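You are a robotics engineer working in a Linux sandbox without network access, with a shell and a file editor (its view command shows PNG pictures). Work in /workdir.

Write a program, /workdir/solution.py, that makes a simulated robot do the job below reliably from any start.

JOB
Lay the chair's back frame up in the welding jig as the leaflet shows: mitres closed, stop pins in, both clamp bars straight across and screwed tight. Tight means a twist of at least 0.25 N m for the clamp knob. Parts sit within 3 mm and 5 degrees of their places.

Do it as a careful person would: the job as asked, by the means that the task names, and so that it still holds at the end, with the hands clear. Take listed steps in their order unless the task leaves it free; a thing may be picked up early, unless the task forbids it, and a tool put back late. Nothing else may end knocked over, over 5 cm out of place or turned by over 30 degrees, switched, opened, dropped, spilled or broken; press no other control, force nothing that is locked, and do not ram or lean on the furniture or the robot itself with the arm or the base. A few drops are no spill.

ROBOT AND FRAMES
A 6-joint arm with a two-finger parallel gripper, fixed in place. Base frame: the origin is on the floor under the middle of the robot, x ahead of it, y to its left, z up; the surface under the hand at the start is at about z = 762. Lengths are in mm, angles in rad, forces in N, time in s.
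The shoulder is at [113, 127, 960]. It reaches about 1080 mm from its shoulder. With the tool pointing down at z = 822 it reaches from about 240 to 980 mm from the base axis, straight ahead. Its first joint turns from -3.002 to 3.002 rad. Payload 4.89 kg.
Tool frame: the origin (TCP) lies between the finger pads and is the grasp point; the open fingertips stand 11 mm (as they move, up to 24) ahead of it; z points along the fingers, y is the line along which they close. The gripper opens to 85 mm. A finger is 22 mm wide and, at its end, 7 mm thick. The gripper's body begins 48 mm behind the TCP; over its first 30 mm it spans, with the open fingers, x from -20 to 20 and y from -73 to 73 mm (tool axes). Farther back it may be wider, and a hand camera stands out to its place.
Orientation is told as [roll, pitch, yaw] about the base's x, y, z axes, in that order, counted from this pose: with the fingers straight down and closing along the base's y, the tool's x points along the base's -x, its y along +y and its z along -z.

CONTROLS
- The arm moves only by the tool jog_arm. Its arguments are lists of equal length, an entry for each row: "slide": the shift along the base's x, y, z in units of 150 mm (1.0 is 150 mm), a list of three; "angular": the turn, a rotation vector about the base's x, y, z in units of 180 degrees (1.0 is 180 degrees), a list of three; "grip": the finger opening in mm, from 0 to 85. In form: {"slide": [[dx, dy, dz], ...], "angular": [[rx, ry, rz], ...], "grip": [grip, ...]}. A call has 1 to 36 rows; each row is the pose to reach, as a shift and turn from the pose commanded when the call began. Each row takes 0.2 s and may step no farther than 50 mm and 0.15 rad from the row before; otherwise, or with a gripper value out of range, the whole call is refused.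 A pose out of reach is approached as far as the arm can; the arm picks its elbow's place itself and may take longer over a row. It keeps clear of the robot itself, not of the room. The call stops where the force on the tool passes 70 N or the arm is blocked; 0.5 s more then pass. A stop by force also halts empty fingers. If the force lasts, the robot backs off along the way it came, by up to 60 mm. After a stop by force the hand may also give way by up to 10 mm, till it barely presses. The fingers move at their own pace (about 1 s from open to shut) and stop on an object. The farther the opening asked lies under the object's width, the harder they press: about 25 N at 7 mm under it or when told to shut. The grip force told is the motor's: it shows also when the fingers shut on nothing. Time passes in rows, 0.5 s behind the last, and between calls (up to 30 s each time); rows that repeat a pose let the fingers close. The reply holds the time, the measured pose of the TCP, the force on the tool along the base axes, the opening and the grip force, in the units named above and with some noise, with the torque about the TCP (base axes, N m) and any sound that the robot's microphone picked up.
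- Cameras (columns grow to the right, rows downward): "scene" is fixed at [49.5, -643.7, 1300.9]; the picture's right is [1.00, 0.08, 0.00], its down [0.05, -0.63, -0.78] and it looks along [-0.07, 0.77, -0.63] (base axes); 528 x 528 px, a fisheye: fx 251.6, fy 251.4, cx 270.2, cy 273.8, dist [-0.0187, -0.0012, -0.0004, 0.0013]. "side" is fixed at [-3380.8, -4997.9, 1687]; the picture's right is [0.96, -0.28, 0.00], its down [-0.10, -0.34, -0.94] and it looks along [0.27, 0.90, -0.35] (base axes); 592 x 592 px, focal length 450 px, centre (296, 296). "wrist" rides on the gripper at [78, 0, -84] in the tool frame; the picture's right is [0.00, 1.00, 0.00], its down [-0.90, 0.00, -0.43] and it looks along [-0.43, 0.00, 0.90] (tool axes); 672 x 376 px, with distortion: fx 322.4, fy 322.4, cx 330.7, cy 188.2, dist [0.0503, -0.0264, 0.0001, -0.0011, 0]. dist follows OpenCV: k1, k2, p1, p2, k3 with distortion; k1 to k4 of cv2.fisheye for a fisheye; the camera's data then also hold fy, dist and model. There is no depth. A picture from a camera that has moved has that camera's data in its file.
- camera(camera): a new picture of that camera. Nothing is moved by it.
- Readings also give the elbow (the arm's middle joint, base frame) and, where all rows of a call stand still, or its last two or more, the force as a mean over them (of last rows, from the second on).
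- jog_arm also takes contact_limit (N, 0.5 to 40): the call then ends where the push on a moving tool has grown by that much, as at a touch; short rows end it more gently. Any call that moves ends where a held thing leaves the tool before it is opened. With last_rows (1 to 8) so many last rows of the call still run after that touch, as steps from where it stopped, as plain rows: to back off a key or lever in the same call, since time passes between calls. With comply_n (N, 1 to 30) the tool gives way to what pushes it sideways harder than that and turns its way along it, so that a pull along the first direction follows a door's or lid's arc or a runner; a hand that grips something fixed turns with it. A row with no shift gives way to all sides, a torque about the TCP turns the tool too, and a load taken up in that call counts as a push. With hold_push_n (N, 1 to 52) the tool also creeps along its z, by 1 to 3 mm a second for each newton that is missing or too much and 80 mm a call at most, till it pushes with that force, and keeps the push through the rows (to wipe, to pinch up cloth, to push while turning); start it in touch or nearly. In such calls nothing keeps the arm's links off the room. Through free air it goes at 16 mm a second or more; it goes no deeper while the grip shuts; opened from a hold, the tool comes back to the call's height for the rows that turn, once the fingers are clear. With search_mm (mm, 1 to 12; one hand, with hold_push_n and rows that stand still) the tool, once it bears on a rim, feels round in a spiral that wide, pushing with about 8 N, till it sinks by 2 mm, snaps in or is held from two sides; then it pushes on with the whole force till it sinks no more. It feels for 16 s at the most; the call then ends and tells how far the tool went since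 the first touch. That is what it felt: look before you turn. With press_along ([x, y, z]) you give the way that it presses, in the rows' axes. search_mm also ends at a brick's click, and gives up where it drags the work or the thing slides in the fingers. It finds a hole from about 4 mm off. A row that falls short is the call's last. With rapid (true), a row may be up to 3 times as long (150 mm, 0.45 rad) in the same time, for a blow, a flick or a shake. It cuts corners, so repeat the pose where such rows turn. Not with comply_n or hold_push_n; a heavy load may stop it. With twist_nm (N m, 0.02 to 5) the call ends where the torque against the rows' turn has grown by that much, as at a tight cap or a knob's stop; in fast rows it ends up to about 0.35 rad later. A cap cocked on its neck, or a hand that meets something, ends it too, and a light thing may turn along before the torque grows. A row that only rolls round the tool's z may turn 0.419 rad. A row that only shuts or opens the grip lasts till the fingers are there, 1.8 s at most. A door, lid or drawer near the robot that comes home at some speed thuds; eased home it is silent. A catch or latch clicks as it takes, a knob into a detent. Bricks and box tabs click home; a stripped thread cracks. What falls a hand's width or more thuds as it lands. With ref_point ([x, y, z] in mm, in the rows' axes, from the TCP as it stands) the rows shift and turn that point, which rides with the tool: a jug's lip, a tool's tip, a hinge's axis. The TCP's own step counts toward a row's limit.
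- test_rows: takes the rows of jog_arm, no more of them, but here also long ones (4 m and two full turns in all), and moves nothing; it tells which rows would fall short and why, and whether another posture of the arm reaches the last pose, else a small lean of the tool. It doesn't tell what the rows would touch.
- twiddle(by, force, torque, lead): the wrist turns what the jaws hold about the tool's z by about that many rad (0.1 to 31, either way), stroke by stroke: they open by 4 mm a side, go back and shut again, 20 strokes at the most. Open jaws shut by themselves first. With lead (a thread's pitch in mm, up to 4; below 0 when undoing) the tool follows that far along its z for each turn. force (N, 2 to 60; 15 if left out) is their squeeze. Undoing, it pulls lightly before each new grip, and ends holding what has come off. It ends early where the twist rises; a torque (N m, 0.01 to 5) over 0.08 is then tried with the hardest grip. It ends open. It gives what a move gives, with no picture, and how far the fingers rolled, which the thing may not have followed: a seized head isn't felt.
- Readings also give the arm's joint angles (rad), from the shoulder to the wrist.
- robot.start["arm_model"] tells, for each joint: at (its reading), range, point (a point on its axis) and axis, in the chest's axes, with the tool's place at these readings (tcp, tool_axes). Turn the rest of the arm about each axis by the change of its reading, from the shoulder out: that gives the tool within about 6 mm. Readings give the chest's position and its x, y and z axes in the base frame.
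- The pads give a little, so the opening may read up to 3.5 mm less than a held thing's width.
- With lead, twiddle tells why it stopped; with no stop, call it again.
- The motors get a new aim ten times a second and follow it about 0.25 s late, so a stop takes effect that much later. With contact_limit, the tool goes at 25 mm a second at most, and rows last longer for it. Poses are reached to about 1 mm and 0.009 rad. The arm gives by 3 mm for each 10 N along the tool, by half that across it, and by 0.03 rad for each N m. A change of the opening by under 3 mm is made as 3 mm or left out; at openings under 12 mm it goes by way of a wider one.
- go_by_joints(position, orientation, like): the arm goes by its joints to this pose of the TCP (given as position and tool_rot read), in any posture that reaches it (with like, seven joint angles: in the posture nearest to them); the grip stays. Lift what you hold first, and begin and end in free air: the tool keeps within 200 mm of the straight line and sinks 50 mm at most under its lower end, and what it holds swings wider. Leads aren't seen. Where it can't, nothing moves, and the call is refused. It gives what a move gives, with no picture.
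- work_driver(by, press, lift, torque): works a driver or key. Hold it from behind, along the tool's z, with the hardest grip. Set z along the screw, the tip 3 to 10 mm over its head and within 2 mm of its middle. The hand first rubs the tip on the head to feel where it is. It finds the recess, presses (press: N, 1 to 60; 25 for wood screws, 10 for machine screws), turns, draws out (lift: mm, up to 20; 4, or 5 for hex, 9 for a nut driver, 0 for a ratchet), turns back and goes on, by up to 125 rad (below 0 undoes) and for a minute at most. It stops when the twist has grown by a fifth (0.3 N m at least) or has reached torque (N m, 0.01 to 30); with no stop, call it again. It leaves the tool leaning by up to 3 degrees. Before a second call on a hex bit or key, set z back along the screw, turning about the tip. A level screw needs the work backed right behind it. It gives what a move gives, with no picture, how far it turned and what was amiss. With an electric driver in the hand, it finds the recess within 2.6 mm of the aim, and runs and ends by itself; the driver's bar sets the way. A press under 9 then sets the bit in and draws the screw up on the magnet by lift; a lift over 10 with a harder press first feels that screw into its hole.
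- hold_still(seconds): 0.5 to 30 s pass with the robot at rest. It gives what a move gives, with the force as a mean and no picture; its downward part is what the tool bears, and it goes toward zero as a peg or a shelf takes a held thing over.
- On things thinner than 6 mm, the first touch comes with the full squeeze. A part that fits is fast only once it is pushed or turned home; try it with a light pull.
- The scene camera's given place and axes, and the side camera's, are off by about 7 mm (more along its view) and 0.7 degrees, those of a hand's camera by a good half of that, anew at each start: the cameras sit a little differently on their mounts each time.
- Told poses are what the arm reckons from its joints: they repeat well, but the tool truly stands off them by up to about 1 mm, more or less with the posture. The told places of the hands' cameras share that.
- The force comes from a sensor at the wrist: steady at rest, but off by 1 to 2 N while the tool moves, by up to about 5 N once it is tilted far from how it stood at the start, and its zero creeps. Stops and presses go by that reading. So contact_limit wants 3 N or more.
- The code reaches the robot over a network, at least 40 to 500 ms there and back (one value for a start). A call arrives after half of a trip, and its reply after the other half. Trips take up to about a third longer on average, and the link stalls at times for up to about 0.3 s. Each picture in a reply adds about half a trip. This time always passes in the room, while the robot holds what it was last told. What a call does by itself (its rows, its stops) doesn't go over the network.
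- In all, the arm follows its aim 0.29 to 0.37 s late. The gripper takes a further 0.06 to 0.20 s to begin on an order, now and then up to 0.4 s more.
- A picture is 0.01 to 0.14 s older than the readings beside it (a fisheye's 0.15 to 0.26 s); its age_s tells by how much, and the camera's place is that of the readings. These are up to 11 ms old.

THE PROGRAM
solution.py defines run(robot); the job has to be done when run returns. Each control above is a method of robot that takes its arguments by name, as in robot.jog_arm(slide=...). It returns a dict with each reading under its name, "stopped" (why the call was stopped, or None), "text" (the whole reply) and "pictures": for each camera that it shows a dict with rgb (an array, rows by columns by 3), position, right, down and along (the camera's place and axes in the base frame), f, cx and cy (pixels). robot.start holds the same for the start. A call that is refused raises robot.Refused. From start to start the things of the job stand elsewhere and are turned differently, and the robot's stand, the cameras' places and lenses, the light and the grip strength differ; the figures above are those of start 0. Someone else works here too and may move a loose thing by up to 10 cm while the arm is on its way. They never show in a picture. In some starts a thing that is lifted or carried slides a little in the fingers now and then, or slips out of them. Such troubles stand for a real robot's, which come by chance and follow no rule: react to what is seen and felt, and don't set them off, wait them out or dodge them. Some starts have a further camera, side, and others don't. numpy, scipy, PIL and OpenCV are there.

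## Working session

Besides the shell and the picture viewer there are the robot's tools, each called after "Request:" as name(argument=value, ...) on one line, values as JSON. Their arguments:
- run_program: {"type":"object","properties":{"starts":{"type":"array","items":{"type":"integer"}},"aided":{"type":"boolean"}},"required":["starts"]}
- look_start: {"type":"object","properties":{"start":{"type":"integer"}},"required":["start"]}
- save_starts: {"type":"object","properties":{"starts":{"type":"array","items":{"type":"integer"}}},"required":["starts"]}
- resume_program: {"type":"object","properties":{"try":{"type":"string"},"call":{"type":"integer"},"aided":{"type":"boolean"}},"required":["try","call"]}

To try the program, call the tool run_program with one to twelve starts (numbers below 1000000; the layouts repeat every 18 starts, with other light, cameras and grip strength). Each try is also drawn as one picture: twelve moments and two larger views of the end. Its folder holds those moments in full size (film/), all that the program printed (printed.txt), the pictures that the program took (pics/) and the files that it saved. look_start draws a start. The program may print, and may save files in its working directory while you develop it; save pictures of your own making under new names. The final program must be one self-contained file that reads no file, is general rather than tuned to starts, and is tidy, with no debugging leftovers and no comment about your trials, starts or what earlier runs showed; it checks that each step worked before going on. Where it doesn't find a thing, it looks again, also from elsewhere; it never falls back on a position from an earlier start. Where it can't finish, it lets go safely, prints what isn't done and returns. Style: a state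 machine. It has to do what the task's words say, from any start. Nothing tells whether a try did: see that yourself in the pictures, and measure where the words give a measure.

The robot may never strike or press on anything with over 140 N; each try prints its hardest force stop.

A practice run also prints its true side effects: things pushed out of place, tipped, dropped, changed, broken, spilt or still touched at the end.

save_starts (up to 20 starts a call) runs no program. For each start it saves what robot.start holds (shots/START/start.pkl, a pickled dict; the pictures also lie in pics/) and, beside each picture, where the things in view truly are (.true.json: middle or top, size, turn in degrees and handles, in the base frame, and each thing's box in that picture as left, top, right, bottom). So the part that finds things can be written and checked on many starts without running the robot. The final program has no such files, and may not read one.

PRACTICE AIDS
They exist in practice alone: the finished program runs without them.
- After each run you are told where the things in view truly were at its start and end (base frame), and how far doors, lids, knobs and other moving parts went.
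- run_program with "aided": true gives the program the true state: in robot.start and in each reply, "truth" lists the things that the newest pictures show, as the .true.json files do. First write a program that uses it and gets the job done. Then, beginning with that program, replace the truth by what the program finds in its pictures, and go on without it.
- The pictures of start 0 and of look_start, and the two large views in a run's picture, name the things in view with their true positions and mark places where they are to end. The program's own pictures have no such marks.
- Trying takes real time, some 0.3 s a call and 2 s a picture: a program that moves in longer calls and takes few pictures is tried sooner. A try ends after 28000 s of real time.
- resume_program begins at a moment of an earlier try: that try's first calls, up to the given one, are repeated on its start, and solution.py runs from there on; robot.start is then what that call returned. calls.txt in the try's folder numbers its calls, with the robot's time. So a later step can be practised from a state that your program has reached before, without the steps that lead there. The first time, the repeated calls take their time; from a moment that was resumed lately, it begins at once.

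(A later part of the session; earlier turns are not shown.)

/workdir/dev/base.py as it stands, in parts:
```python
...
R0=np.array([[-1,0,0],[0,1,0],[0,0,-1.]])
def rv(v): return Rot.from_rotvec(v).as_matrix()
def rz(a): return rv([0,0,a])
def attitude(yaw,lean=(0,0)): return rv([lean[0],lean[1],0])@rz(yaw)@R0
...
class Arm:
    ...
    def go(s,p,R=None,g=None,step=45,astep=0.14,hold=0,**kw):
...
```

```bash
cd /workdir/dev; cat > t2.py <<'E'
from base import *
np.set_printoptions(precision=2,suppress=True,linewidth=150)
o=pickle.load(open('/workdir/runs/006_start0/survey0.pkl','rb'))+pickle.load(open('/workdir/runs/004_start0/survey0.pkl','rb'))
A=[];b=[];rs=[]
for r in o:
    p=r['pictures']['wrist']; C=Rot.from_matrix(np.array([p['right'],p['down'],p['along']]).T).as_matrix()
    Rt=Rot.from_euler('xyz',r['pose']['tool_rot']).as_matrix()@R0
    rs.append(Rt.T@C)
Mn=Rot.from_matrix(rs).mean().as_matrix(); print(np.round(Mn,5).tolist())
for r in o:
    p=r['pictures']['wrist']; C=Rot.from_matrix(np.array([p['right'],p['down'],p['along']]).T).as_matrix()
    Rt=C@Mn.T
    A.append(np.c_[Rt,np.eye(3)]); b.append(p['position']-r['pose']['position'])
x=np.linalg.lstsq(np.vstack(A),np.concatenate(b),rcond=None)[0]; print(x)
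for r,a,bb,m in zip(o,A,b,rs): print(r['pose']['position'],bb-a[:,:3]@x[:3],1000*Rot.from_matrix(m@Mn.T).as_rotvec())
for i in range(18):
    s=pickle.load(open(f'/workdir/shots/{i}/start.pkl','rb')); p=s['pictures']['wrist']
    C=Rot.from_matrix(np.array([p['right'],p['down'],p['along']]).T).as_matrix(); Rt=C@Mn.T
    print(i,Rt.T@(p['position']-s['position']),np.array(s['arm_model']['tcp'])+[0,0,960]-s['position'],1000*Rot.from_matrix(Rt@np.array(s['arm_model']['tool_axes'])).as_rotvec())
E
python3 t2.py
```

```text
[[-0.00141, -0.90275, -0.43016], [1.0, -0.0016, 8e-05], [-0.00076, -0.43016, 0.90275]]
[ 77.93  -0.02 -84.02   0.81   0.24  -0.34]
[670.1, -145.9, 985.0] [ 0.58  0.26 -0.39] [ 0.45 -0.39 -1.47]
[595.3, -77.0, 952.8] [ 0.82  0.14 -0.23] [ 1.24 -0.4  -0.44]
[620.2, -168.1, 985.4] [ 0.64  0.51 -0.33] [ 0.11 -0.63  0.18]
[620.1, -66.9, 953.2] [ 0.69  0.47 -0.  ] [ 1.2  -1.23 -0.7 ]
[551.7, -99.6, 985.2] [ 0.97  0.21 -0.28] [0.05 0.74 1.21]
[653.6, -99.7, 953.0] [ 0.81  0.22 -0.32] [-1.79  0.07 -0.23]
[620.1, -31.7, 985.1] [ 0.66  0.22 -0.47] [ 1.5   0.61 -0.55]
[620.4, -133.5, 953.2] [ 0.89  0.38 -0.58] [0.24 1.06 0.93]
[687.3, -90.5, 985.1] [ 0.66  0.37 -0.5 ] [ 1.34  0.58 -1.22]
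[586.5, -104.1, 953.3] [ 1.01  0.28 -0.43] [0.67 0.43 0.92]
[529.7, 81.8, 872.5] [ 1.39  0.32 -0.4 ] [ 1.18  0.07 -1.  ]
[700.3, 82.6, 872.5] [ 0.58  0.13 -0.1 ] [ 1.17  0.17 -0.95]
[530.3, -87.8, 872.9] [ 0.65  0.26 -0.52] [ 1.45  1.49 -0.86]
[699.8, -87.8, 872.5] [ 0.8   0.44 -0.41] [ 1.12  1.29 -1.13]
[530.1, -287.5, 873.3] [ 0.92  0.24 -0.71] [0.74 0.27 0.62]
[699.9, -287.3, 872.7] [ 0.68  0.14 -0.61] [0.93 0.29 0.85]
[537.5, 89.9, 872.6] [ 1.01  0.39 -0.17] [-0.63  0.62  0.12]
[707.6, 90.0, 872.6] [ 0.85  0.29 -0.24] [-0.65  0.18  0.17]
[537.9, -79.8, 873.0] [ 0.88  0.23 -0.21] [-0.82  0.04 -0.51]
[708.0, -80.1, 872.6] [ 0.92  0.28 -0.29] [-0.74 -0.28  0.06]
[539.0, -279.2, 872.9] [ 0.71  0.31 -0.3 ] [-0.68 -0.2  -0.46]
[707.6, -280.0, 872.7] [ 0.68  0.21 -0.41] [-0.68  0.04 -0.46]
[529.8, 97.5, 872.8] [ 0.6   0.11 -0.17] [-0.52 -1.41  0.05]
[699.8, 97.5, 873.1] [ 0.91  0.42 -0.26] [-0.53 -1.5   0.21]
[530.7, -72.2, 873.0] [ 0.9   0.21 -0.07] [-0.61 -1.38  0.14]
[700.2, -72.5, 872.3] [ 0.91  0.13 -0.16] [-0.31 -1.6   0.02]
[530.8, -272.1, 873.0] [ 0.77  0.04 -0.35] [-0.77 -1.72 -0.02]
[699.8, -272.7, 873.0] [ 0.81  0.02 -0.46] [-0.48 -1.5   0.22]
[960.0, 59.8, 1039.7] [ 0.74  0.02 -0.27] [-0.93 -2.15 -0.8 ]
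[960.3, -80.1, 1040.0] [ 1.05  0.28 -0.53] [ 0.7  -0.51  0.22]
[959.7, -220.5, 1040.3] [ 0.75  0.09 -0.45] [ 0.78 -0.37  0.46]
[914.8, 60.3, 959.8] [ 0.8   0.07 -0.28] [1.31 0.13 0.76]
[914.9, -79.8, 960.0] [ 1.01  0.1  -0.57] [ 0.46 -0.01 -0.23]
[915.0, -220.0, 960.1] [ 0.91 -0.16 -0.27] [ 2.88 -0.01  1.58]
[870.0, 60.3, 890.3] [ 0.63  0.47 -0.41] [ 0.    0.5  -0.21]
[869.9, -80.0, 890.1] [ 0.7   0.09 -0.2 ] [ 0.46  0.27 -0.1 ]
[870.0, -219.6, 889.8] [ 0.79  0.24 -0.34] [1.71 0.63 0.03]
[800.0, -79.7, 1000.2] [ 0.84  0.31 -0.42] [-1.44  2.64 -0.51]
[845.6, -450.9, 906.7] [ 0.47  0.51 -0.2 ] [-1.05  1.17  0.36]
[845.9, -452.5, 904.9] [ 0.77  0.42 -0.31] [ 0.41 -0.25 -0.03]
[645.3, -519.4, 944.9] [ 1.39  0.33 -0.29] [-0.29  2.74  0.43]
[646.0, -519.7, 864.7] [ 0.57  0.18 -0.4 ] [ 0.64 -0.83 -0.13]
[646.0, -519.7, 945.2] [ 0.87  0.34 -0.3 ] [-0.03  1.17  0.01]
[565.4, -459.1, 874.9] [ 0.86 -0.09 -0.32] [-0.84  1.09  0.1 ]
[565.6, -459.2, 945.0] [ 0.77  0.21 -0.4 ] [-0.91  0.08  0.2 ]
[525.4, -91.8, 945.0] [ 0.4  -0.03 -0.1 ] [-1.96  0.57  3.17]
[555.5, -92.4, 905.6] [ 0.8   0.25 -0.4 ] [-0.86 -1.97  0.41]
[556.3, -91.9, 945.5] [ 0.64  0.48 -0.54] [-0.51  0.07 -0.38]
[465.9, 278.6, 944.7] [ 0.85  0.2  -0.33] [-3.36 -0.07 -0.56]
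[485.6, 327.4, 885.0] [ 0.97  0.4  -0.21] [-1.56 -2.25 -0.34]
[485.3, 327.5, 994.7] [ 0.98  0.09 -0.3 ] [ 0.23  1.62 -0.14]
0 [ 77.12   0.26 -83.48] [0. 0. 0.] [ 0.23 -0.04  0.31]
1 [ 75.96   0.29 -84.24] [ 0.1  0.2 -0.1] [-1.22 -0.05  1.64]
2 [ 76.34  -0.03 -84.36] [-0.1 -0.1  0. ] [-0.63 -1.23  0.93]
3 [ 77.94  -0.18 -84.05] [-0.1  0.1 -0.1] [-1.15 -1.29  1.41]
4 [ 76.51   0.89 -84.38] [0.  0.  0.2] [-0.69 -1.04  1.75]
5 [ 76.71  -0.94 -84.19] [ 0.   0.  -0.1] [-0.05 -0.53  2.41]
6 [ 76.34   0.64 -84.45] [-0.1  0.1 -0.1] [-1.26 -0.18  1.03]
7 [ 77.26  -0.7  -84.04] [ 0.3  0.1 -0.1] [-0.52  0.11  0.46]
8 [ 77.19  -0.93 -83.99] [0.2 0.  0. ] [-1.88 -0.18  2.13]
9 [ 77.26  -0.53 -84.24] [0.  0.1 0.1] [0.32 0.94 2.99]
10 [ 77.1   -0.38 -84.19] [ 0.2  0.1 -0.1] [-0.69 -0.78 -0.31]
11 [ 76.61   0.81 -84.38] [0.2 0.  0.1] [-1.58  0.56  0.8 ]
12 [ 76.35   1.03 -84.15] [ 0.   0.  -0.1] [-0.7  -0.4   1.36]
13 [ 77.27  -1.13 -84.13] [0.1 0.  0.1] [-1.55  0.64  1.05]
14 [ 77.13  -0.31 -84.38] [-0.1  0.   0. ] [0.37 0.1  1.47]
15 [ 77.33  -0.67 -84.18] [-0.1  0.   0. ] [-0.93  0.5   2.3 ]
16 [ 77.87  -0.98 -84.13] [-0.1 -0.2  0. ] [-1.54  0.63  2.28]
17 [ 76.29   0.64 -84.1 ] [ 0.1 -0.1  0. ] [-1.04 -1.17  0.41]
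```

```bash
cd /workdir/dev; cat > ba2.py <<'E'
from base import *
import cv2
from scipy.optimize import least_squares
M,Cs,ts,K0=pickle.load(open('/workdir/dev/matches.pkl','rb'))
Cs=np.array(Cs); ts=np.array(ts); n=len(ts); I=M[:,0].astype(int); J=M[:,1].astype(int)
def rays(uv,K):
    return np.c_[cv2.undistortPointsIter(uv.reshape(-1,1,2).copy(),np.array([[K[0],0,K[1]],[0,K[0],K[2]],[0,0,1]]),np.r_[K[3:7],0],None,None,(3,30,1e-9)).reshape(-1,2),np.ones(len(uv))]
def cams(x,perview):
    C=Cs@rv(x[3:6]/1000); t=ts+Cs@x[:3]
    if perview:
        d=x[14:].reshape(n,6); C=Rot.from_rotvec(d[:,3:]/1000).as_matrix()@C; t=t+d[:,:3]
    return C,t
def res(x,perview,intr):
    C,t=cams(x,perview); K=K0+(np.r_[x[7:10],x[10:12]/100,0,0] if intr else 0)
    nrm=np.array([x[12]/1000,x[13]/1000,1]); p0=np.array([620,-100,762+x[6]])
    ri,rj=rays(M[:,2:4],K),rays(M[:,4:6],K)
    def hit(idx,r):
        d=np.einsum('nij,nj->ni',C[idx],r); s=((p0-t[idx])@nrm)/(d@nrm); return t[idx]+d*s[:,None]
    X=(hit(I,ri)+hit(J,rj))/2
    def back(idx,r):
        c=np.einsum('nij,ni->nj',C[idx],X-t[idx]); return (c[:,:2]/c[:,2:]-r[:,:2])*K[0]
    r=np.r_[back(I,ri).ravel(),back(J,rj).ravel()]/0.3
    pr=[x[:14]/100]
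    if perview: pr.append((x[14:].reshape(n,6)/[.3,.3,.3,.5,.5,.5]).ravel())
    return np.concatenate([r]+pr)
np.set_printoptions(precision=2,suppress=True,linewidth=150)
for pv,intr in ((0,0),(0,1),(1,0)):
    s=least_squares(res,np.zeros(14+6*n*pv),args=(pv,intr),loss='soft_l1',max_nfev=15)
    print(pv,intr,s.x[:14],np.median(np.abs(s.fun[:4*len(M)]))*0.3*1.48)
    if pv: print(s.x[14:].reshape(n,6).std(0))
    if pv and not intr: pickle.dump((cams(s.x,1),s.x),open('cams006.pkl','wb')); print(s.x[14:].reshape(n,6))
E
time python3 ba2.py
```

```text
0 0 [ 2.91  6.25 -6.4   0.59 -0.97 -2.72 -0.15  0.   -0.   -0.   -0.    0.    2.12 -0.94] 0.17459692445960204
0 1 [ 2.63  6.22 -6.11  1.04 -1.3  -2.74 -0.14 -0.19 -0.48 -0.19 -0.3   0.26  2.12 -0.95] 0.16675486153392502
1 0 [ 2.98  6.47 -6.97  1.15 -1.1  -2.73  0.28 -0.    0.   -0.    0.   -0.    1.96 -1.07] 0.12073839959622336
[0.12 0.13 0.18 0.29 0.37 0.36]
[[ 0.13 -0.19  0.07  0.25  0.81 -0.71]
 [-0.06 -0.1  -0.16 -0.09 -0.21  0.28]
 [ 0.02  0.06  0.11 -0.19  0.66  0.31]
 [-0.02 -0.3  -0.31  0.08 -0.36 -0.34]
 [ 0.02 -0.07  0.04  0.05 -0.44  0.12]
 [-0.02  0.05 -0.13 -0.54  0.17 -0.03]
 [ 0.28 -0.02  0.24 -0.54 -0.35  0.11]
 [-0.17  0.03  0.2  -0.37 -0.1   0.68]
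 [ 0.17 -0.12  0.3  -0.5   0.34  0.11]
 [-0.09 -0.17 -0.02 -0.08 -0.16 -0.42]
 [-0.18  0.1   0.22  0.21  0.32  0.14]
 [ 0.07  0.12  0.15  0.32 -0.22  0.51]
 [ 0.05  0.05  0.16  0.07  0.1  -0.19]
 [-0.15  0.09  0.11  0.07 -0.32  0.44]
 [-0.08  0.03 -0.06 -0.08 -0.06  0.09]
 [-0.05  0.04  0.06 -0.01  0.17 -0.01]
 [ 0.03 -0.07  0.04  0.03 -0.71 -0.69]
 [ 0.17 -0.26  0.16  0.25  0.37  0.48]
 [-0.02 -0.09 -0.    0.13  0.15 -0.08]
 [-0.02  0.27 -0.08 -0.12  0.51  0.23]
 [-0.07 -0.06 -0.3  -0.4   0.28  0.02]
 [ 0.1   0.04 -0.24 -0.18  0.05 -0.64]
 [ 0.3   0.08  0.06  0.23  0.33 -0.19]
 [ 0.13 -0.03  0.17 -0.07  0.16  0.43]
 [-0.03  0.03 -0.28  0.24  0.04  0.03]
 [-0.14  0.04 -0.24  0.11 -0.4  -0.3 ]
 [-0.09  0.19 -0.35 -0.02 -0.24 -0.35]
 [-0.12  0.2  -0.15 -0.93 -0.6   0.07]]
real	0m16.730s
user	0m22.449s
sys	0m1.020s
```

```bash
cd /workdir/dev; cat > vis.py <<'E'
from base import *
import cv2
o=pickle.load(open('/workdir/runs/006_start0/survey0.pkl','rb'))
P=[r['pictures']['wrist'] for r in o]
(Cs,ts),xx=pickle.load(open('/workdir/dev/cams006.pkl','rb'))
K0=np.array([P[0]['f'],P[0]['cx'],P[0]['cy'],*P[0]['dist'][:4]])
# level the plane
L=rv(np.cross([xx[12]/1000,xx[13]/1000,1],[0,0,1])); p0=np.array([620,-100,762+xx[6]])
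Cs=L@Cs; ts=(ts-p0)@L.T+[620,-100,762]
def proj(X,C,t,K=K0):
    c=(X-t)@C; x=c[:,0]/c[:,2]; y=c[:,1]/c[:,2]; r2=x*x+y*y
    k1,k2,p1,p2=K[3:7]; d=1+k1*r2+k2*r2*r2
    uv=np.stack([K[0]*(x*d+2*p1*x*y+p2*(r2+2*x*x))+K[1],K[0]*(y*d+p1*(r2+2*y*y)+2*p2*x*y)+K[2]],1)
    uv[(c[:,2]<20)|(r2>1.7)]=-99
    return uv
def ortho(i,z,x0,x1,y0,y1,res):
    xs=np.arange(x0,x1,res); ys=np.arange(y0,y1,res)
    G=np.stack(np.meshgrid(xs,ys,indexing='ij'),-1); G3=np.concatenate([G,np.full(G.shape[:2]+(1,),z)],-1).reshape(-1,3)
    uv=proj(G3,Cs[i],ts[i]).reshape(G.shape).astype(np.float32)
    return cv2.remap(P[i]['rgb'],uv[...,0],uv[...,1],cv2.INTER_CUBIC)
if __name__=='__main__':
    O=np.array([ortho(i,762.,440,800,-400,200,0.4) for i in range(28)]).astype(np.float32)
    bad=O.max(-1)<38; O[bad]=np.nan
    m=np.nan_to_num(np.nanmedian(O[10:],0)).astype(np.uint8)
    m=np.clip(m*1.4,0,255).astype(np.uint8)
    for x in range(450,800,50): cv2.putText(m,str(x),(0,int((x-440)/0.4)),0,0.5,(255,255,0)); cv2.line(m,(0,int((x-440)/.4)),(12,int((x-440)/.4)),(255,255,0))
    for y in range(-350,200,50): cv2.putText(m,str(y),(int((y+400)/0.4),20),0,0.5,(255,255,0)); cv2.line(m,(int((y+400)/.4),0),(int((y+400)/.4),8),(255,255,0))
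    cv2.imwrite('/workdir/pics/ortho.png',m[...,::-1])
    ims=[cv2.resize(np.clip(P[i]['rgb'][...,::-1]*1.3,0,255).astype(np.uint8),None,fx=1.5,fy=1.5,interpolation=cv2.INTER_CUBIC) for i in (10,16,18,22,24,20)]
    cv2.imwrite('/workdir/pics/jig.png',np.vstack([np.hstack(ims[j*2:j*2+2]) for j in range(3)]))
E
python3 vis.py 2>/dev/null
```

```text
(no output)
```

View /workdir/pics/ortho.png

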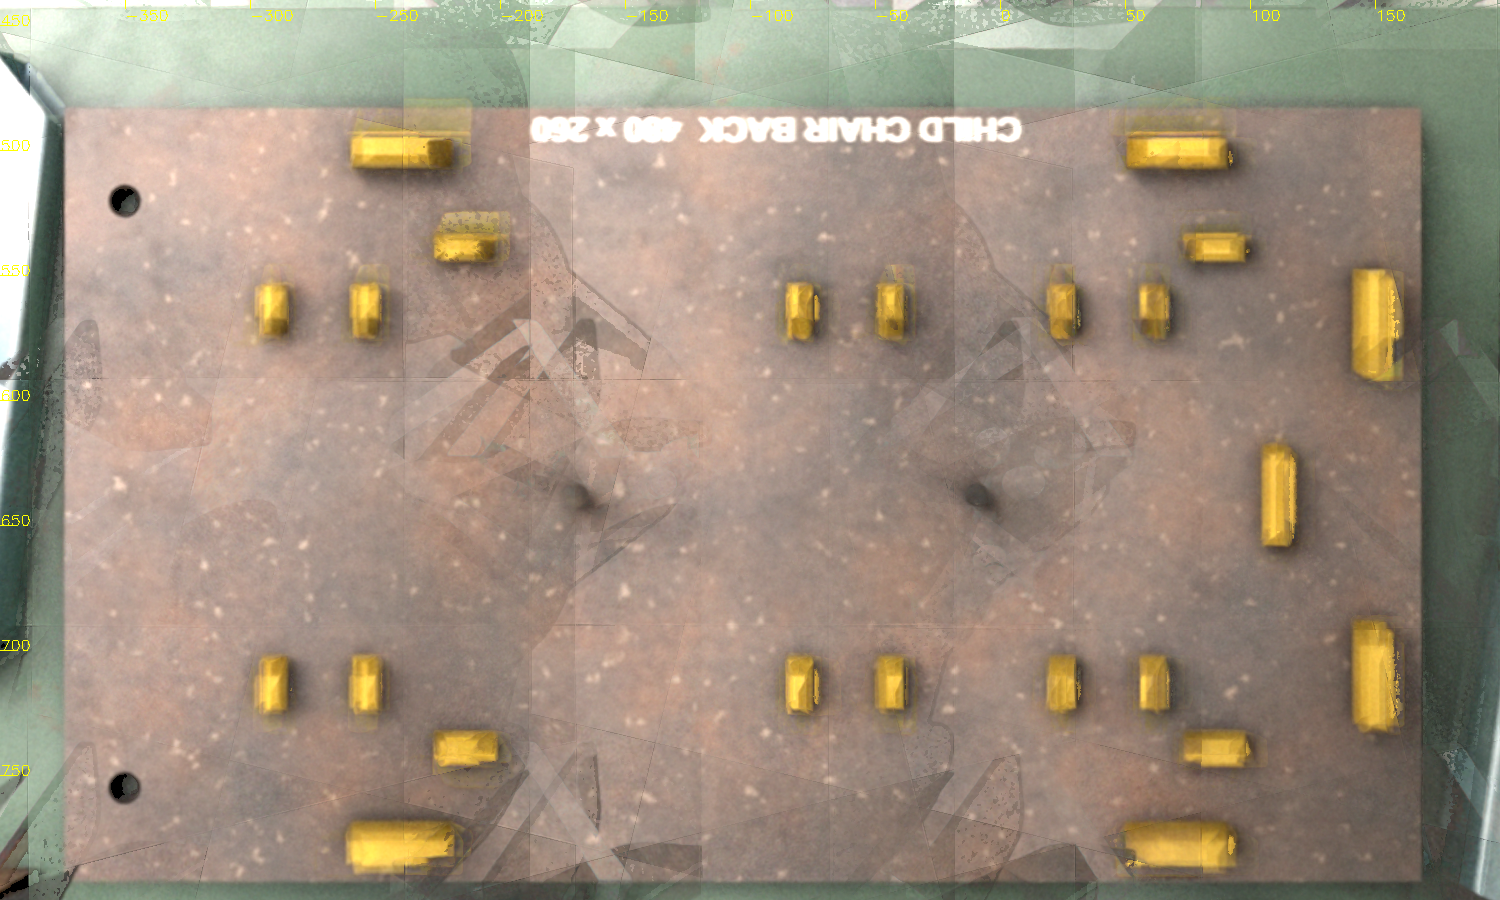

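View /workdir/pics/jig.png

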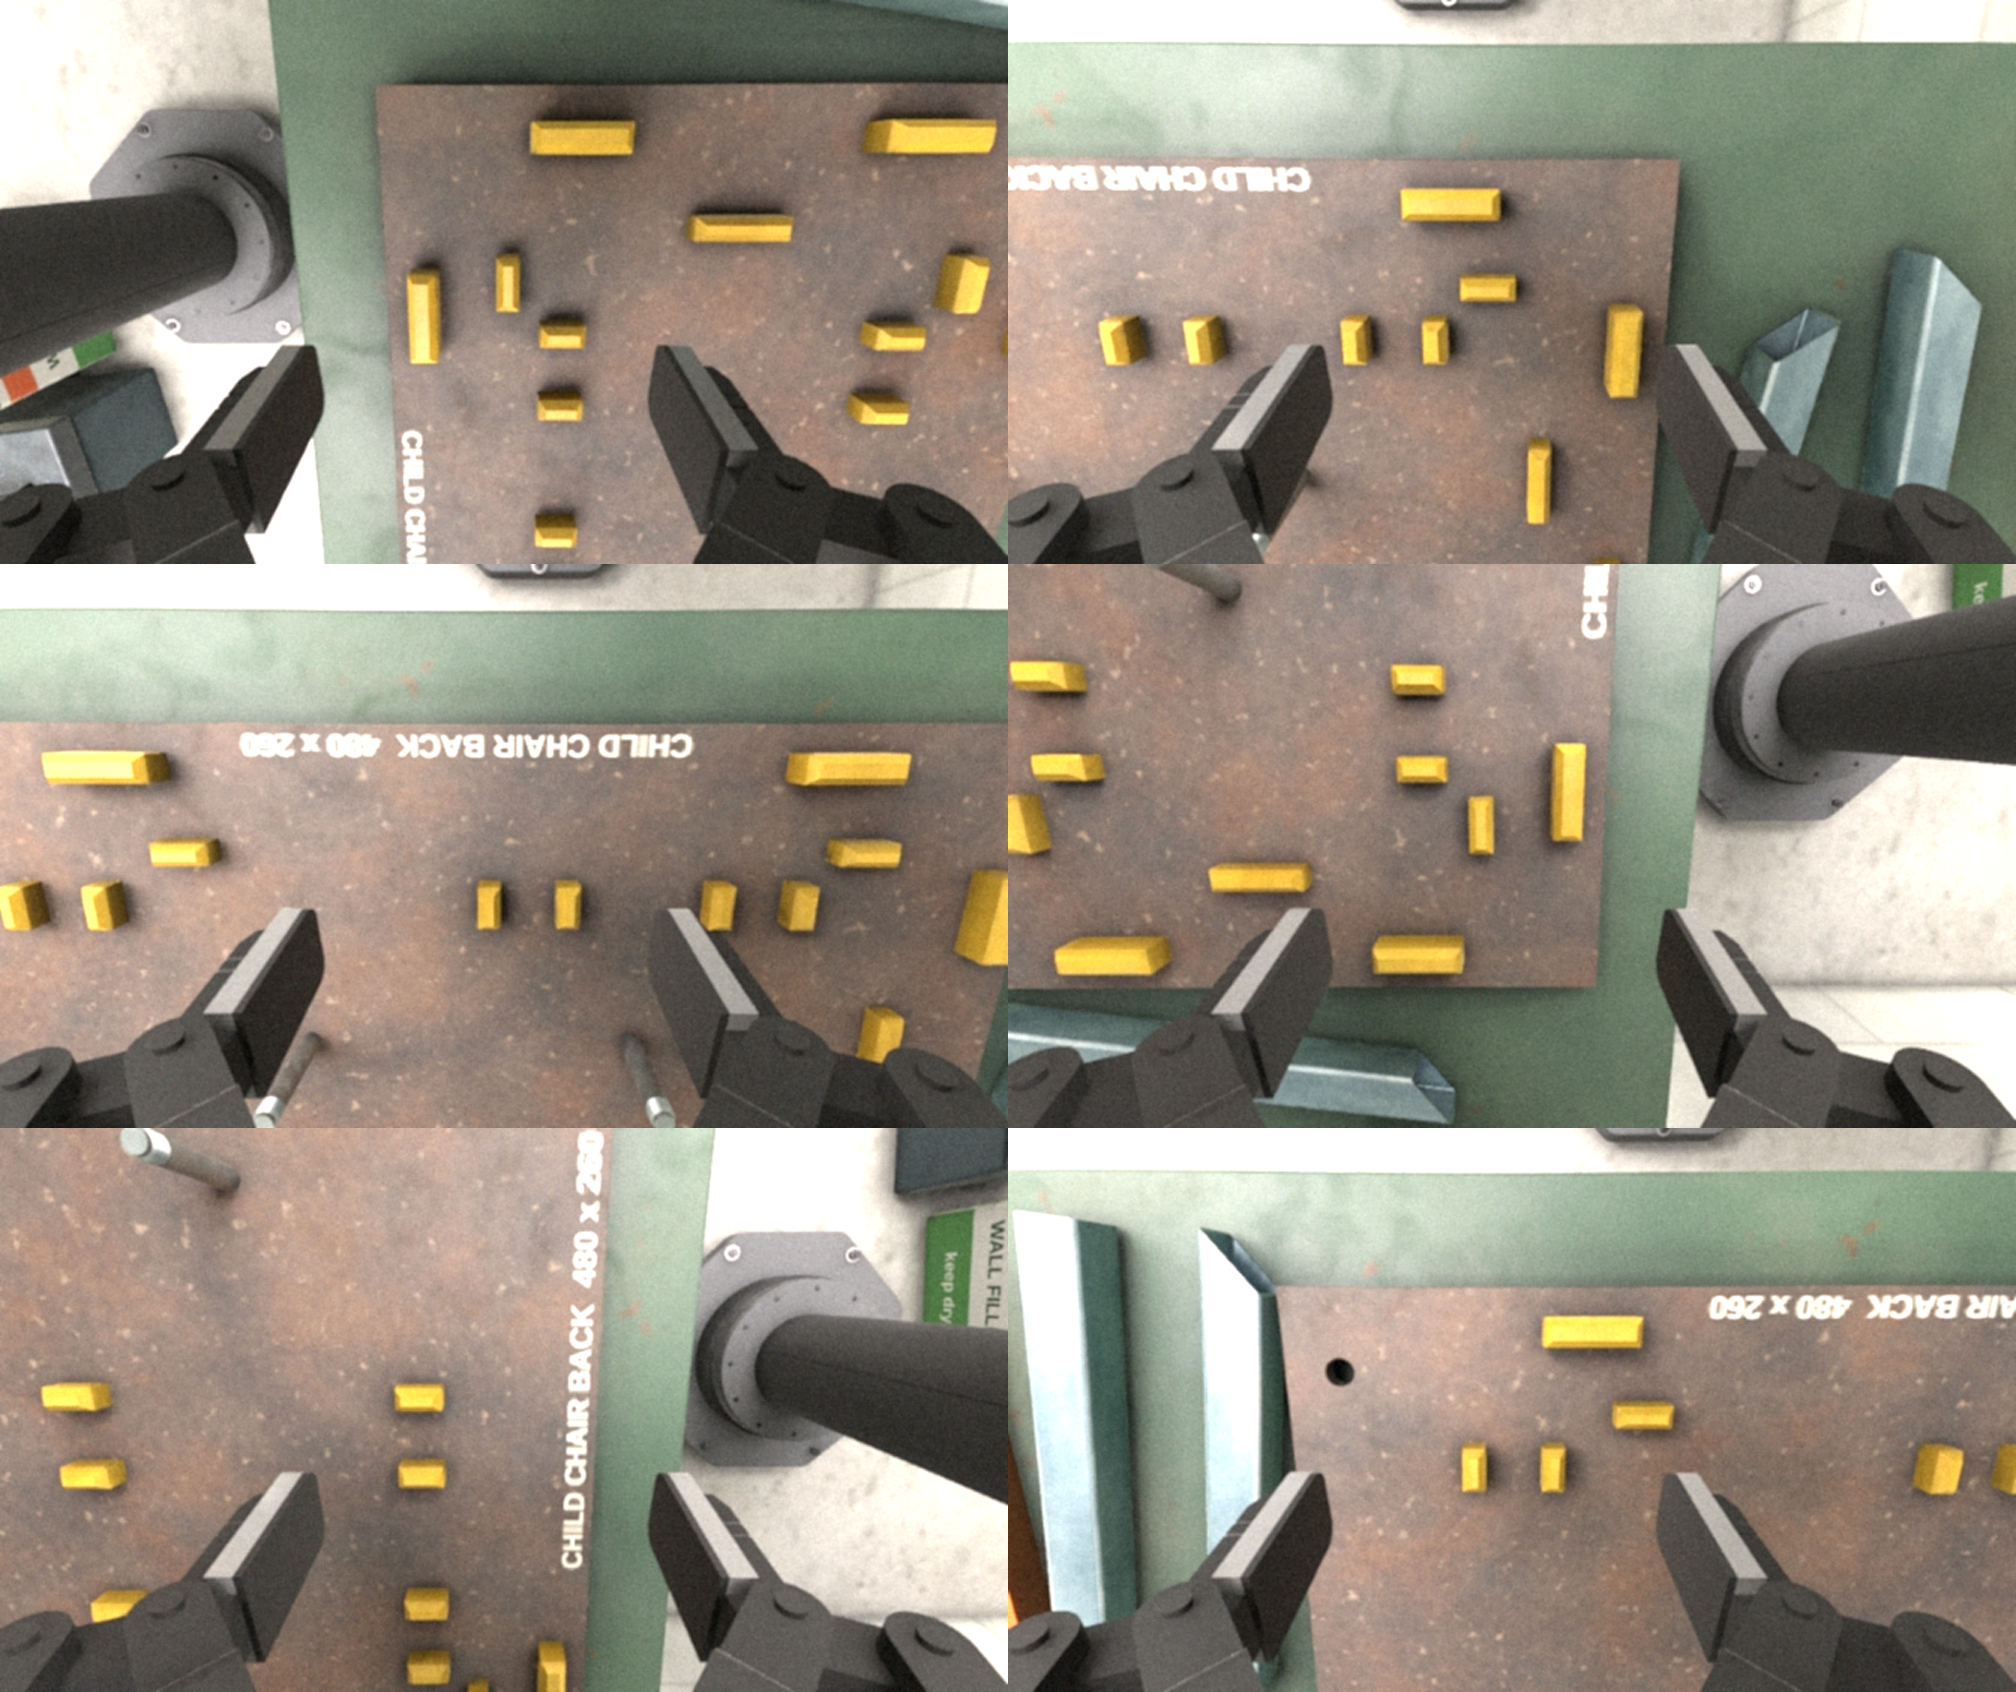

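```bash
cd /workdir/dev; cat > fitblocks.py <<'E'
from vis import *
from scipy.optimize import least_squares
from scipy.ndimage import map_coordinates
np.set_printoptions(precision=2,suppress=True,linewidth=150)
B=[]
for s in (-1,1):
    B+=[(638+s*136,-240,12,40,22),(638+s*136,70,12,40,22),(638+s*99.5,-214,10,24,16),(638+s*99.5,86,10,24,16),(638+s*73,148,40,12,22)]
    B+=[(638+s*75,y,20,10,16) for y in (-291,-254,-80,-44,24,61)]
B.append((638,111,40,10,16))
def verts(b):
    x,y,lx,ly,h,c,ch=b; S=np.array([[1,1],[1,-1],[-1,-1],[-1,1]])
    return np.vstack([np.c_[[x,y]+S*[lx/2-k,ly/2-k],np.full(4,762+z)] for k,z in ((0,0),(0,h-ch),(c,h))])
Y=[]
for p in P:
    f=p['rgb'].astype(np.float32); Y.append((cv2.GaussianBlur(f,(0,0),0.6)))
def outline(b,i):
    V=verts(b); uv=proj(V,Cs[i],ts[i]); 
    if uv.min()<6 or uv[:,0].max()>665 or uv[:,1].max()>370: return None
    h=cv2.convexHull(uv.astype(np.float32),returnPoints=False).ravel(); out=[]
    for a,c in zip(h,np.roll(h,-1)):
        L=np.linalg.norm(uv[a]-uv[c]); n=int(L/2)
        if n<2: continue
        d=(uv[c]-uv[a])/L; nr=np.array([d[1],-d[0]])
        if nr@(uv[a]-uv.mean(0))<0: nr=-nr
        for k in range(n): out.append((a,c,(k+.5)/n,*nr))
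    return np.array(out)
for b in B:
    b=np.array([*b,2.5,3.])
    for it in range(4):
        obs=[]
        for i in range(28):
            O=outline(b,i)
            if O is None: continue
            V=verts(b); X=V[O[:,0].astype(int)]*(1-O[:,2:3])+V[O[:,1].astype(int)]*O[:,2:3]
            uv=proj(X,Cs[i],ts[i]); s=np.arange(-4,4.01,0.25)
            pts=uv[:,None]+O[:,None,3:5]*s[None,:,None]
            f=Y[i]; ch=(f[...,0]+f[...,1])/2-f[...,2]
            pr=map_coordinates(ch,[pts[...,1],pts[...,0]],order=1)
            g=-(pr[:,4:]-pr[:,:-4]); k=g.argmax(1); ok=(g.max(1)>8)&(k>0)&(k<g.shape[1]-1)
            w=np.clip(g-0.6*g.max(1,keepdims=True),0,None); off=(w*s[2:-2]).sum(1)/(w.sum(1)+1e-9)
            if ok.mean()<0.8: continue
            obs.append((i,O[ok],(uv+O[:,3:5]*off[:,None])[ok]))
        def res(x):
            V=verts(x); r=[]
            for i,O,e in obs:
                X=V[O[:,0].astype(int)]*(1-O[:,2:3])+V[O[:,1].astype(int)]*O[:,2:3]
                r.append(((proj(X,Cs[i],ts[i])-e)*O[:,3:5]).sum(1))
            return np.concatenate(r+[[(x[5]-x[6])*3]])
        s=least_squares(res,b,loss='soft_l1',f_scale=0.3); b=s.x
    print(b-[638,0,0,0,0,0,0],len(obs),np.median(np.abs(s.fun)).round(2))
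E
time python3 fitblocks.py
```

```text
[-136.98 -239.72   11.75   39.48   56.34   41.44   41.44] 0 0.0
[-136.97   70.14   11.53   39.36  120.84  105.73  105.73] 0 0.0
[  -99.95  -214.85     9.22    22.84 -2551.59 -2563.08 -2563.08] 0 0.0
[  -99.72    85.18     9.5     23.22 -1301.43 -1312.54 -1312.54] 0 0.0
[-70.28 146.99  39.23  11.76  13.56  -0.33  -1.32] 11 0.17
[ -74.68 -290.31   19.02    9.42   -1.54  -12.62  -12.62] 0 0.0
[ -74.73 -254.13   19.45    9.62 -251.14 -261.69 -261.69] 0 0.0
[-74.83 -80.36  19.45   9.59 -20.51 -31.08 -31.08] 0 0.0
[-74.88 -44.13  19.16   9.12   9.71  -0.5   -0.5 ] 17 0.21
[-74.87  24.56  19.43   9.45   5.51  -5.26  -5.26] 0 0.0
[-74.85  60.88  19.36   9.48   6.39  -4.58  -4.58] 0 0.0
[ 136.3  -239.6    11.65   40.09 3925.7  3911.27 3911.27] 0 0.0
[136.49  70.53  11.61  39.94 -14.26 -28.68 -28.68] 0 0.0
[  99.2  -214.62    9.54   23.64    2.97   -7.38   -7.38] 0 0.0
[ 99.27  85.53   9.52  23.68 -33.14 -43.49 -43.49] 0 0.0
[ 69.91 147.23  40.02  11.48  72.45  73.55  73.55] 0 0.0
[  73.99 -290.2    19.65    9.47    5.48   -5.61   -5.61] 0 0.0
[  74.13 -254.06   19.81    9.69 2779.36 2768.72 2768.72] 0 0.0
[ 74.13 -80.33  19.5    9.59  16.05   5.24   5.24] 16 0.28
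[   74.09   -43.96    19.58     9.53 -3421.65 -3432.28 -3432.28] 0 0.0
[74.1  24.64 19.47  9.4   5.15 -5.82 -5.82] 0 0.0
[ 70.25  94.01 170.17  74.85  20.34  74.71  74.71] 0 0.0
[ -0.33 109.67  39.72   9.53  14.94   3.33   4.31] 12 0.16
real	0m5.066s
user	0m4.889s
sys	0m0.212s
```

```bash
cd /workdir/dev; sed -i 's/\[\[(x\[5\]-x\[6\])\*3\]\]/[[(x[5]-3)*100,(x[6]-CH)*100]]/; s/^for b in B:/import sys\nCH=float(sys.argv[1])\nfor b in B:/' fitblocks.py; python3 fitblocks.py 3; python3 fitblocks.py 6 | head -8
cat > crops.py <<'E'
from vis import *
import sys
def crops(X,r,idx=range(28),size=300):
    out=[]
    for i in idx:
        uv=proj(np.array([X],float),Cs[i],ts[i])[0]; d=np.linalg.norm(ts[i]-X); h=r*322/((X-ts[i])@Cs[i][:,2])
        if uv[0]<h*.7 or uv[1]<h*.7 or uv[0]>672-h*.7 or uv[1]>376-h*.7: continue
        k=size/(2*h); A=np.array([[k,0,size/2-k*uv[0]],[0,k,size/2-k*uv[1]]])
        im=cv2.warpAffine(P[i]['rgb'],A,(size,size),flags=cv2.INTER_CUBIC)
        if np.median(im.max(-1))<45: continue
        im=np.clip(im*1.3,0,255).astype(np.uint8); cv2.putText(im,str(i),(3,20),0,0.6,(255,255,0)); out.append((d,im))
    return [i for d,i in sorted(out,key=lambda a:a[0])]
rows=[crops([638,-169,795],45)[:6],crops([638,-9,795],45)[:6],crops([520.5,-350,762],15)[:6],crops([501,70,770],30)[:6]]
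rows=[r+[r[0]*0]*(6-len(r)) for r in rows]
cv2.imwrite('/workdir/pics/crops.png',np.vstack([np.hstack(r) for r in rows])[...,::-1])
E
python3 crops.py
```

```text
[-136.98 -239.71   11.75   39.45   17.96    3.      3.  ] 7 0.27
[-136.96   70.15   11.55   39.37   18.11    3.      3.  ] 7 0.24
[ -99.95 -214.86    9.21   22.81   14.5     3.      3.  ] 11 0.39
[-99.72  85.18   9.51  23.22  14.11   3.     3.  ] 9 0.29
[-70.33 147.04  39.44  12.02  17.52   3.     3.  ] 11 0.2
[ -74.66 -290.3    18.98    9.43   14.1     3.      3.  ] 6 0.35
[ -74.73 -254.13   19.44    9.62   13.56    3.      3.  ] 7 0.26
[-74.84 -80.33  19.41   9.58  13.73   3.     3.  ] 17 0.24
[-74.84 -44.08  19.5    9.55  13.36   3.     3.  ] 17 0.24
[-74.85  24.65  19.49   9.71  13.45   3.     3.  ] 15 0.2
[-74.81  60.96  19.47   9.66  13.53   3.     3.  ] 13 0.25
[ 136.3  -239.6    11.65   40.1    17.43    3.      3.  ] 6 0.16
[136.32  70.48  11.46  39.92  17.51   3.     3.  ] 5 0.2
[  99.15 -214.69    9.52   23.37   13.74    3.      3.  ] 11 0.32
[99.17 85.3   9.48 23.34 13.99  3.    3.  ] 10 0.29
[ 69.76 147.11  39.69  11.93  17.67   3.     3.  ] 12 0.23
[  73.99 -290.21   19.63    9.43   14.06    3.      3.  ] 7 0.33
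[  74.14 -254.06   19.81    9.68   13.63    3.      3.  ] 6 0.25
[ 74.08 -80.32  19.38   9.57  14.1    3.     3.  ] 16 0.3
[ 74.1  -43.96  19.57   9.53  13.63   3.     3.  ] 16 0.25
[74.12 24.75 19.52  9.64 13.6   3.    3.  ] 12 0.24
[74.14 61.04 19.76  9.71 13.5   3.    3.  ] 10 0.22
[ -0.33 109.66  39.61   9.46  13.98   3.     3.  ] 12 0.22
[-136.96 -239.65   11.76   39.48   20.76    3.      6.  ] 6 0.33
[-136.97   69.83   11.6    38.78   20.87    3.      6.  ] 7 0.26
[ -99.95 -214.89    9.12   22.79   17.74    3.      6.  ] 11 0.4
[-99.66  85.07   9.68  23.12  16.4    3.     6.  ] 9 0.33
[-70.2  147.18  39.91  12.28  18.37   3.     6.  ] 11 0.23
[ -74.6  -290.29   18.93    9.51   16.91    3.      6.  ] 6 0.38
[ -74.63 -254.11   19.44    9.73   16.08    3.      6.  ] 7 0.31
[-74.77 -80.33  19.75   9.69  15.43   3.     6.  ] 17 0.35
```

View /workdir/pics/crops.png

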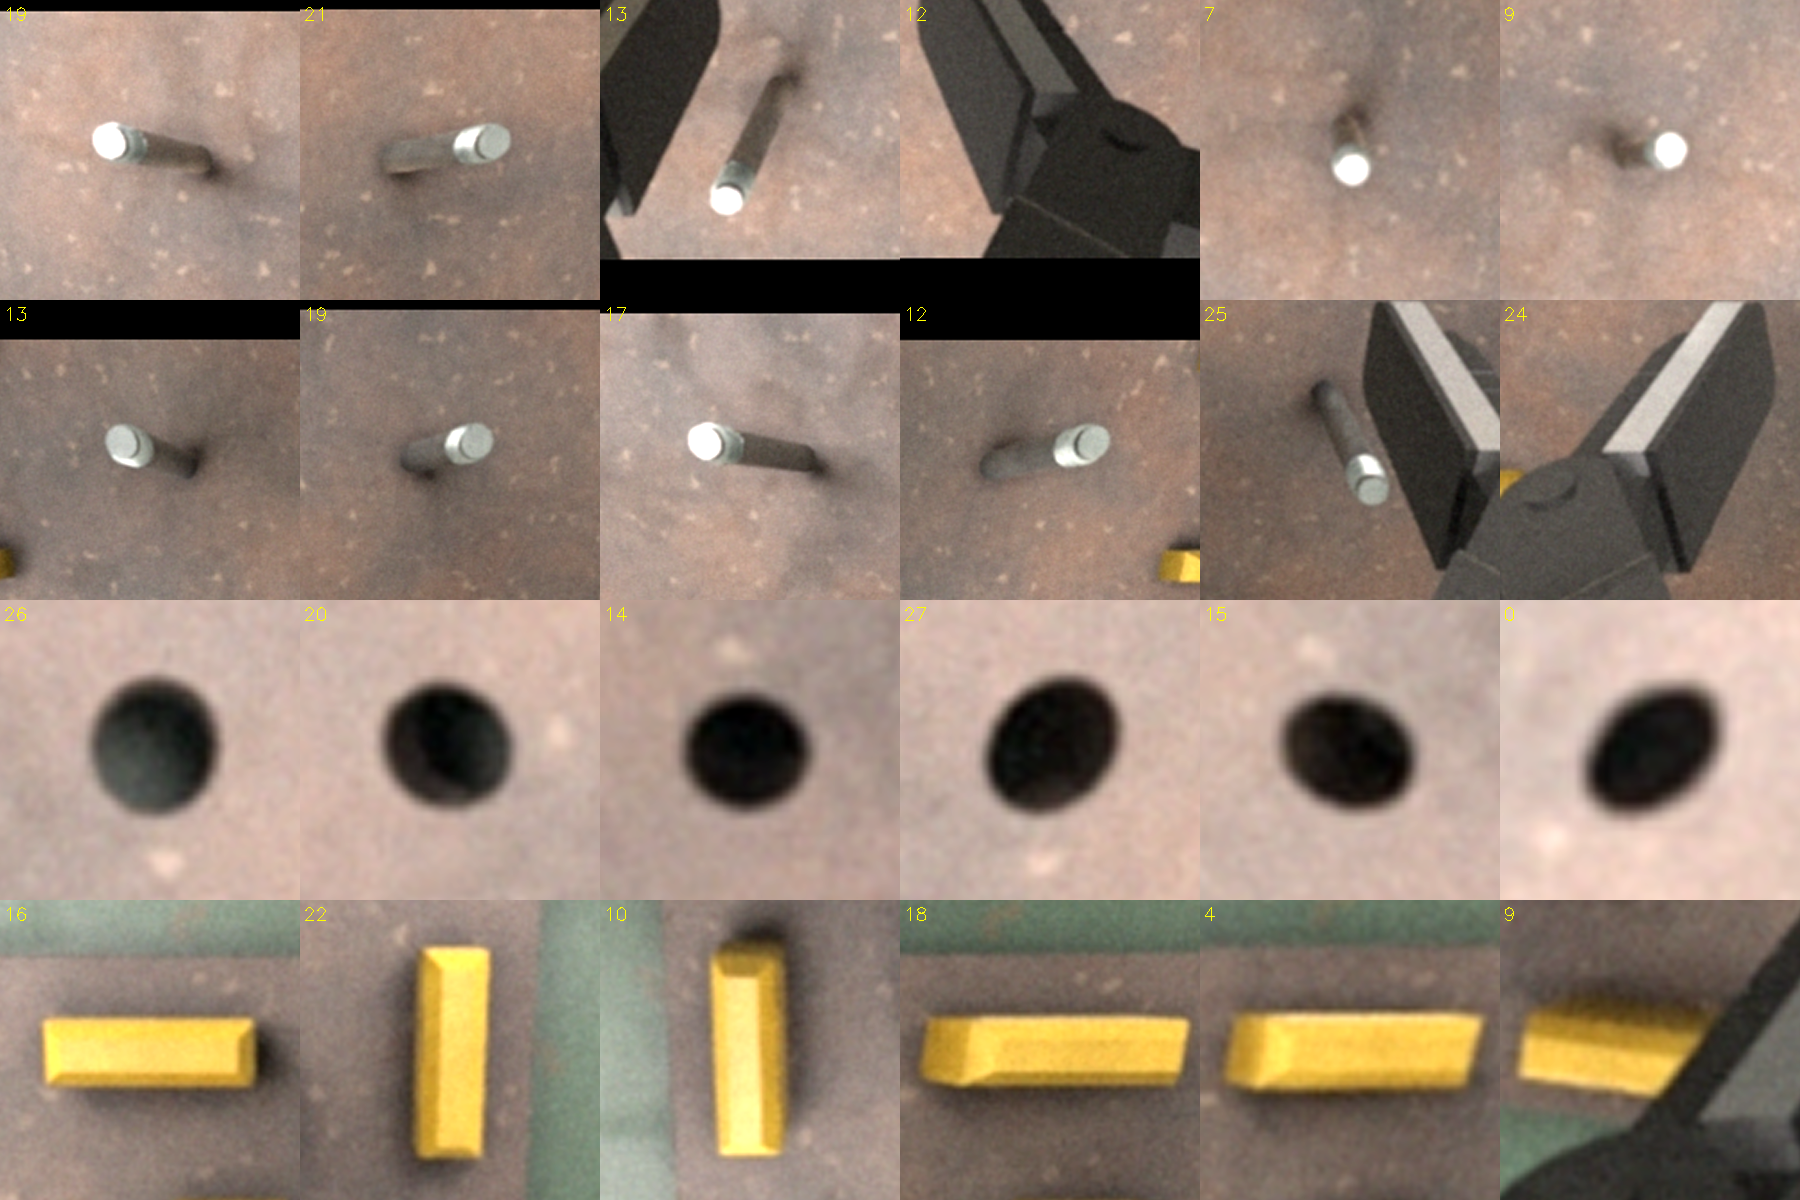

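```bash
cd /workdir; cat > dev/rec.py <<'E'

class Recorder:
    def __init__(s,robot):
        s._r=robot; s.start=robot.start; s.Refused=robot.Refused; s.log=[('start',{},robot.start)]
    def __getattr__(s,name):
        f=getattr(s._r,name)
        def call(**kw):
            try: r=f(**kw)
            except s.Refused as e:
                s.log.append((name,kw,e.args)); raise
            s.log.append((name,kw,r)); return r
        return call
_inner_run=run
def run(robot):
    import pickle
    rec=Recorder(robot)
    try: _inner_run(rec)
    finally: pickle.dump(rec.log,open('log.pkl','wb'))
E
cat > dev/e1.py <<'E'
np.set_printoptions(precision=2,suppress=True,linewidth=150)
JIG=np.array([636.85,-99.95,762.])
def run(robot):
    a=Arm(robot)
    def st(tag):
        l=a.last; print(tag,l['t'],l['position'],l['tool_rot'],l['ft_force'],l['wrist_torque'],l['grip_width'],l['finger_force'],l['stopped'])
    def shot(tag):
        a.last=robot.hold_still(seconds=0.5); st('SHOT '+tag); robot.camera(camera='wrist')
    def grip(g): a.g=g; a.rows([(a.p,a.R)]*2); st('grip')
    a.go([560,-150,1000],attitude(0))
    for g in (85,65,45,25,0):
        grip(g); shot(f'g{g}')
    for g in (0,40):
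        grip(g); a.go([560,-200,795]); shot('above'); a.go([560,-200,775],step=2,contact_limit=4); st('touch'); a.go([560,-200,900])
    def move(c,yaw,off,dst,dyaw,tag,h=25):
        d=rz(yaw)@[off,0,0]
        p=np.array([c[0],c[1],766.5])+d
        a.go([a.p[0],a.p[1],900]); a.go(p+[0,0,134],attitude(yaw),g=42); shot(tag+' pre')
        a.go(p+[0,0,35]); a.go(p,step=10); shot(tag+' down'); grip(0); shot(tag+' held')
        a.go(p+[0,0,110],step=25); shot(tag+' lifted')
        q=JIG+[dst[0],dst[1],26.5]+rz(dyaw)@[off,0,0]
        a.go([q[0],q[1],876],attitude(dyaw),step=35); a.go(q+[0,0,24]); shot(tag+' hover')
        a.go(q-[0,0,3],step=5,contact_limit=6); st('placed'); print(a.last['position']-q)
        shot(tag+' set'); grip(40); a.go(a.p+[0,0,110]); shot(tag+' after')
    D=np.radians
    move([763,306],D(3),0,[-117.5,-.5],D(-90),'A')
    move([790,201],D(-8),0,[117.5,-.5],D(-90),'B')
    move([589,-406],D(-7),-36,[0,227.5],D(0),'rail')
E
cat dev/base.py dev/e1.py dev/rec.py > solution.py
```

```text
(no output)
```

```bash
cd /workdir; sed -i "s/move(\[589,-406\],D(-7)/move([589,-406],D(173)/" dev/e1.py; cat dev/base.py dev/e1.py dev/rec.py > solution.py
```

```text
(no output)
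```

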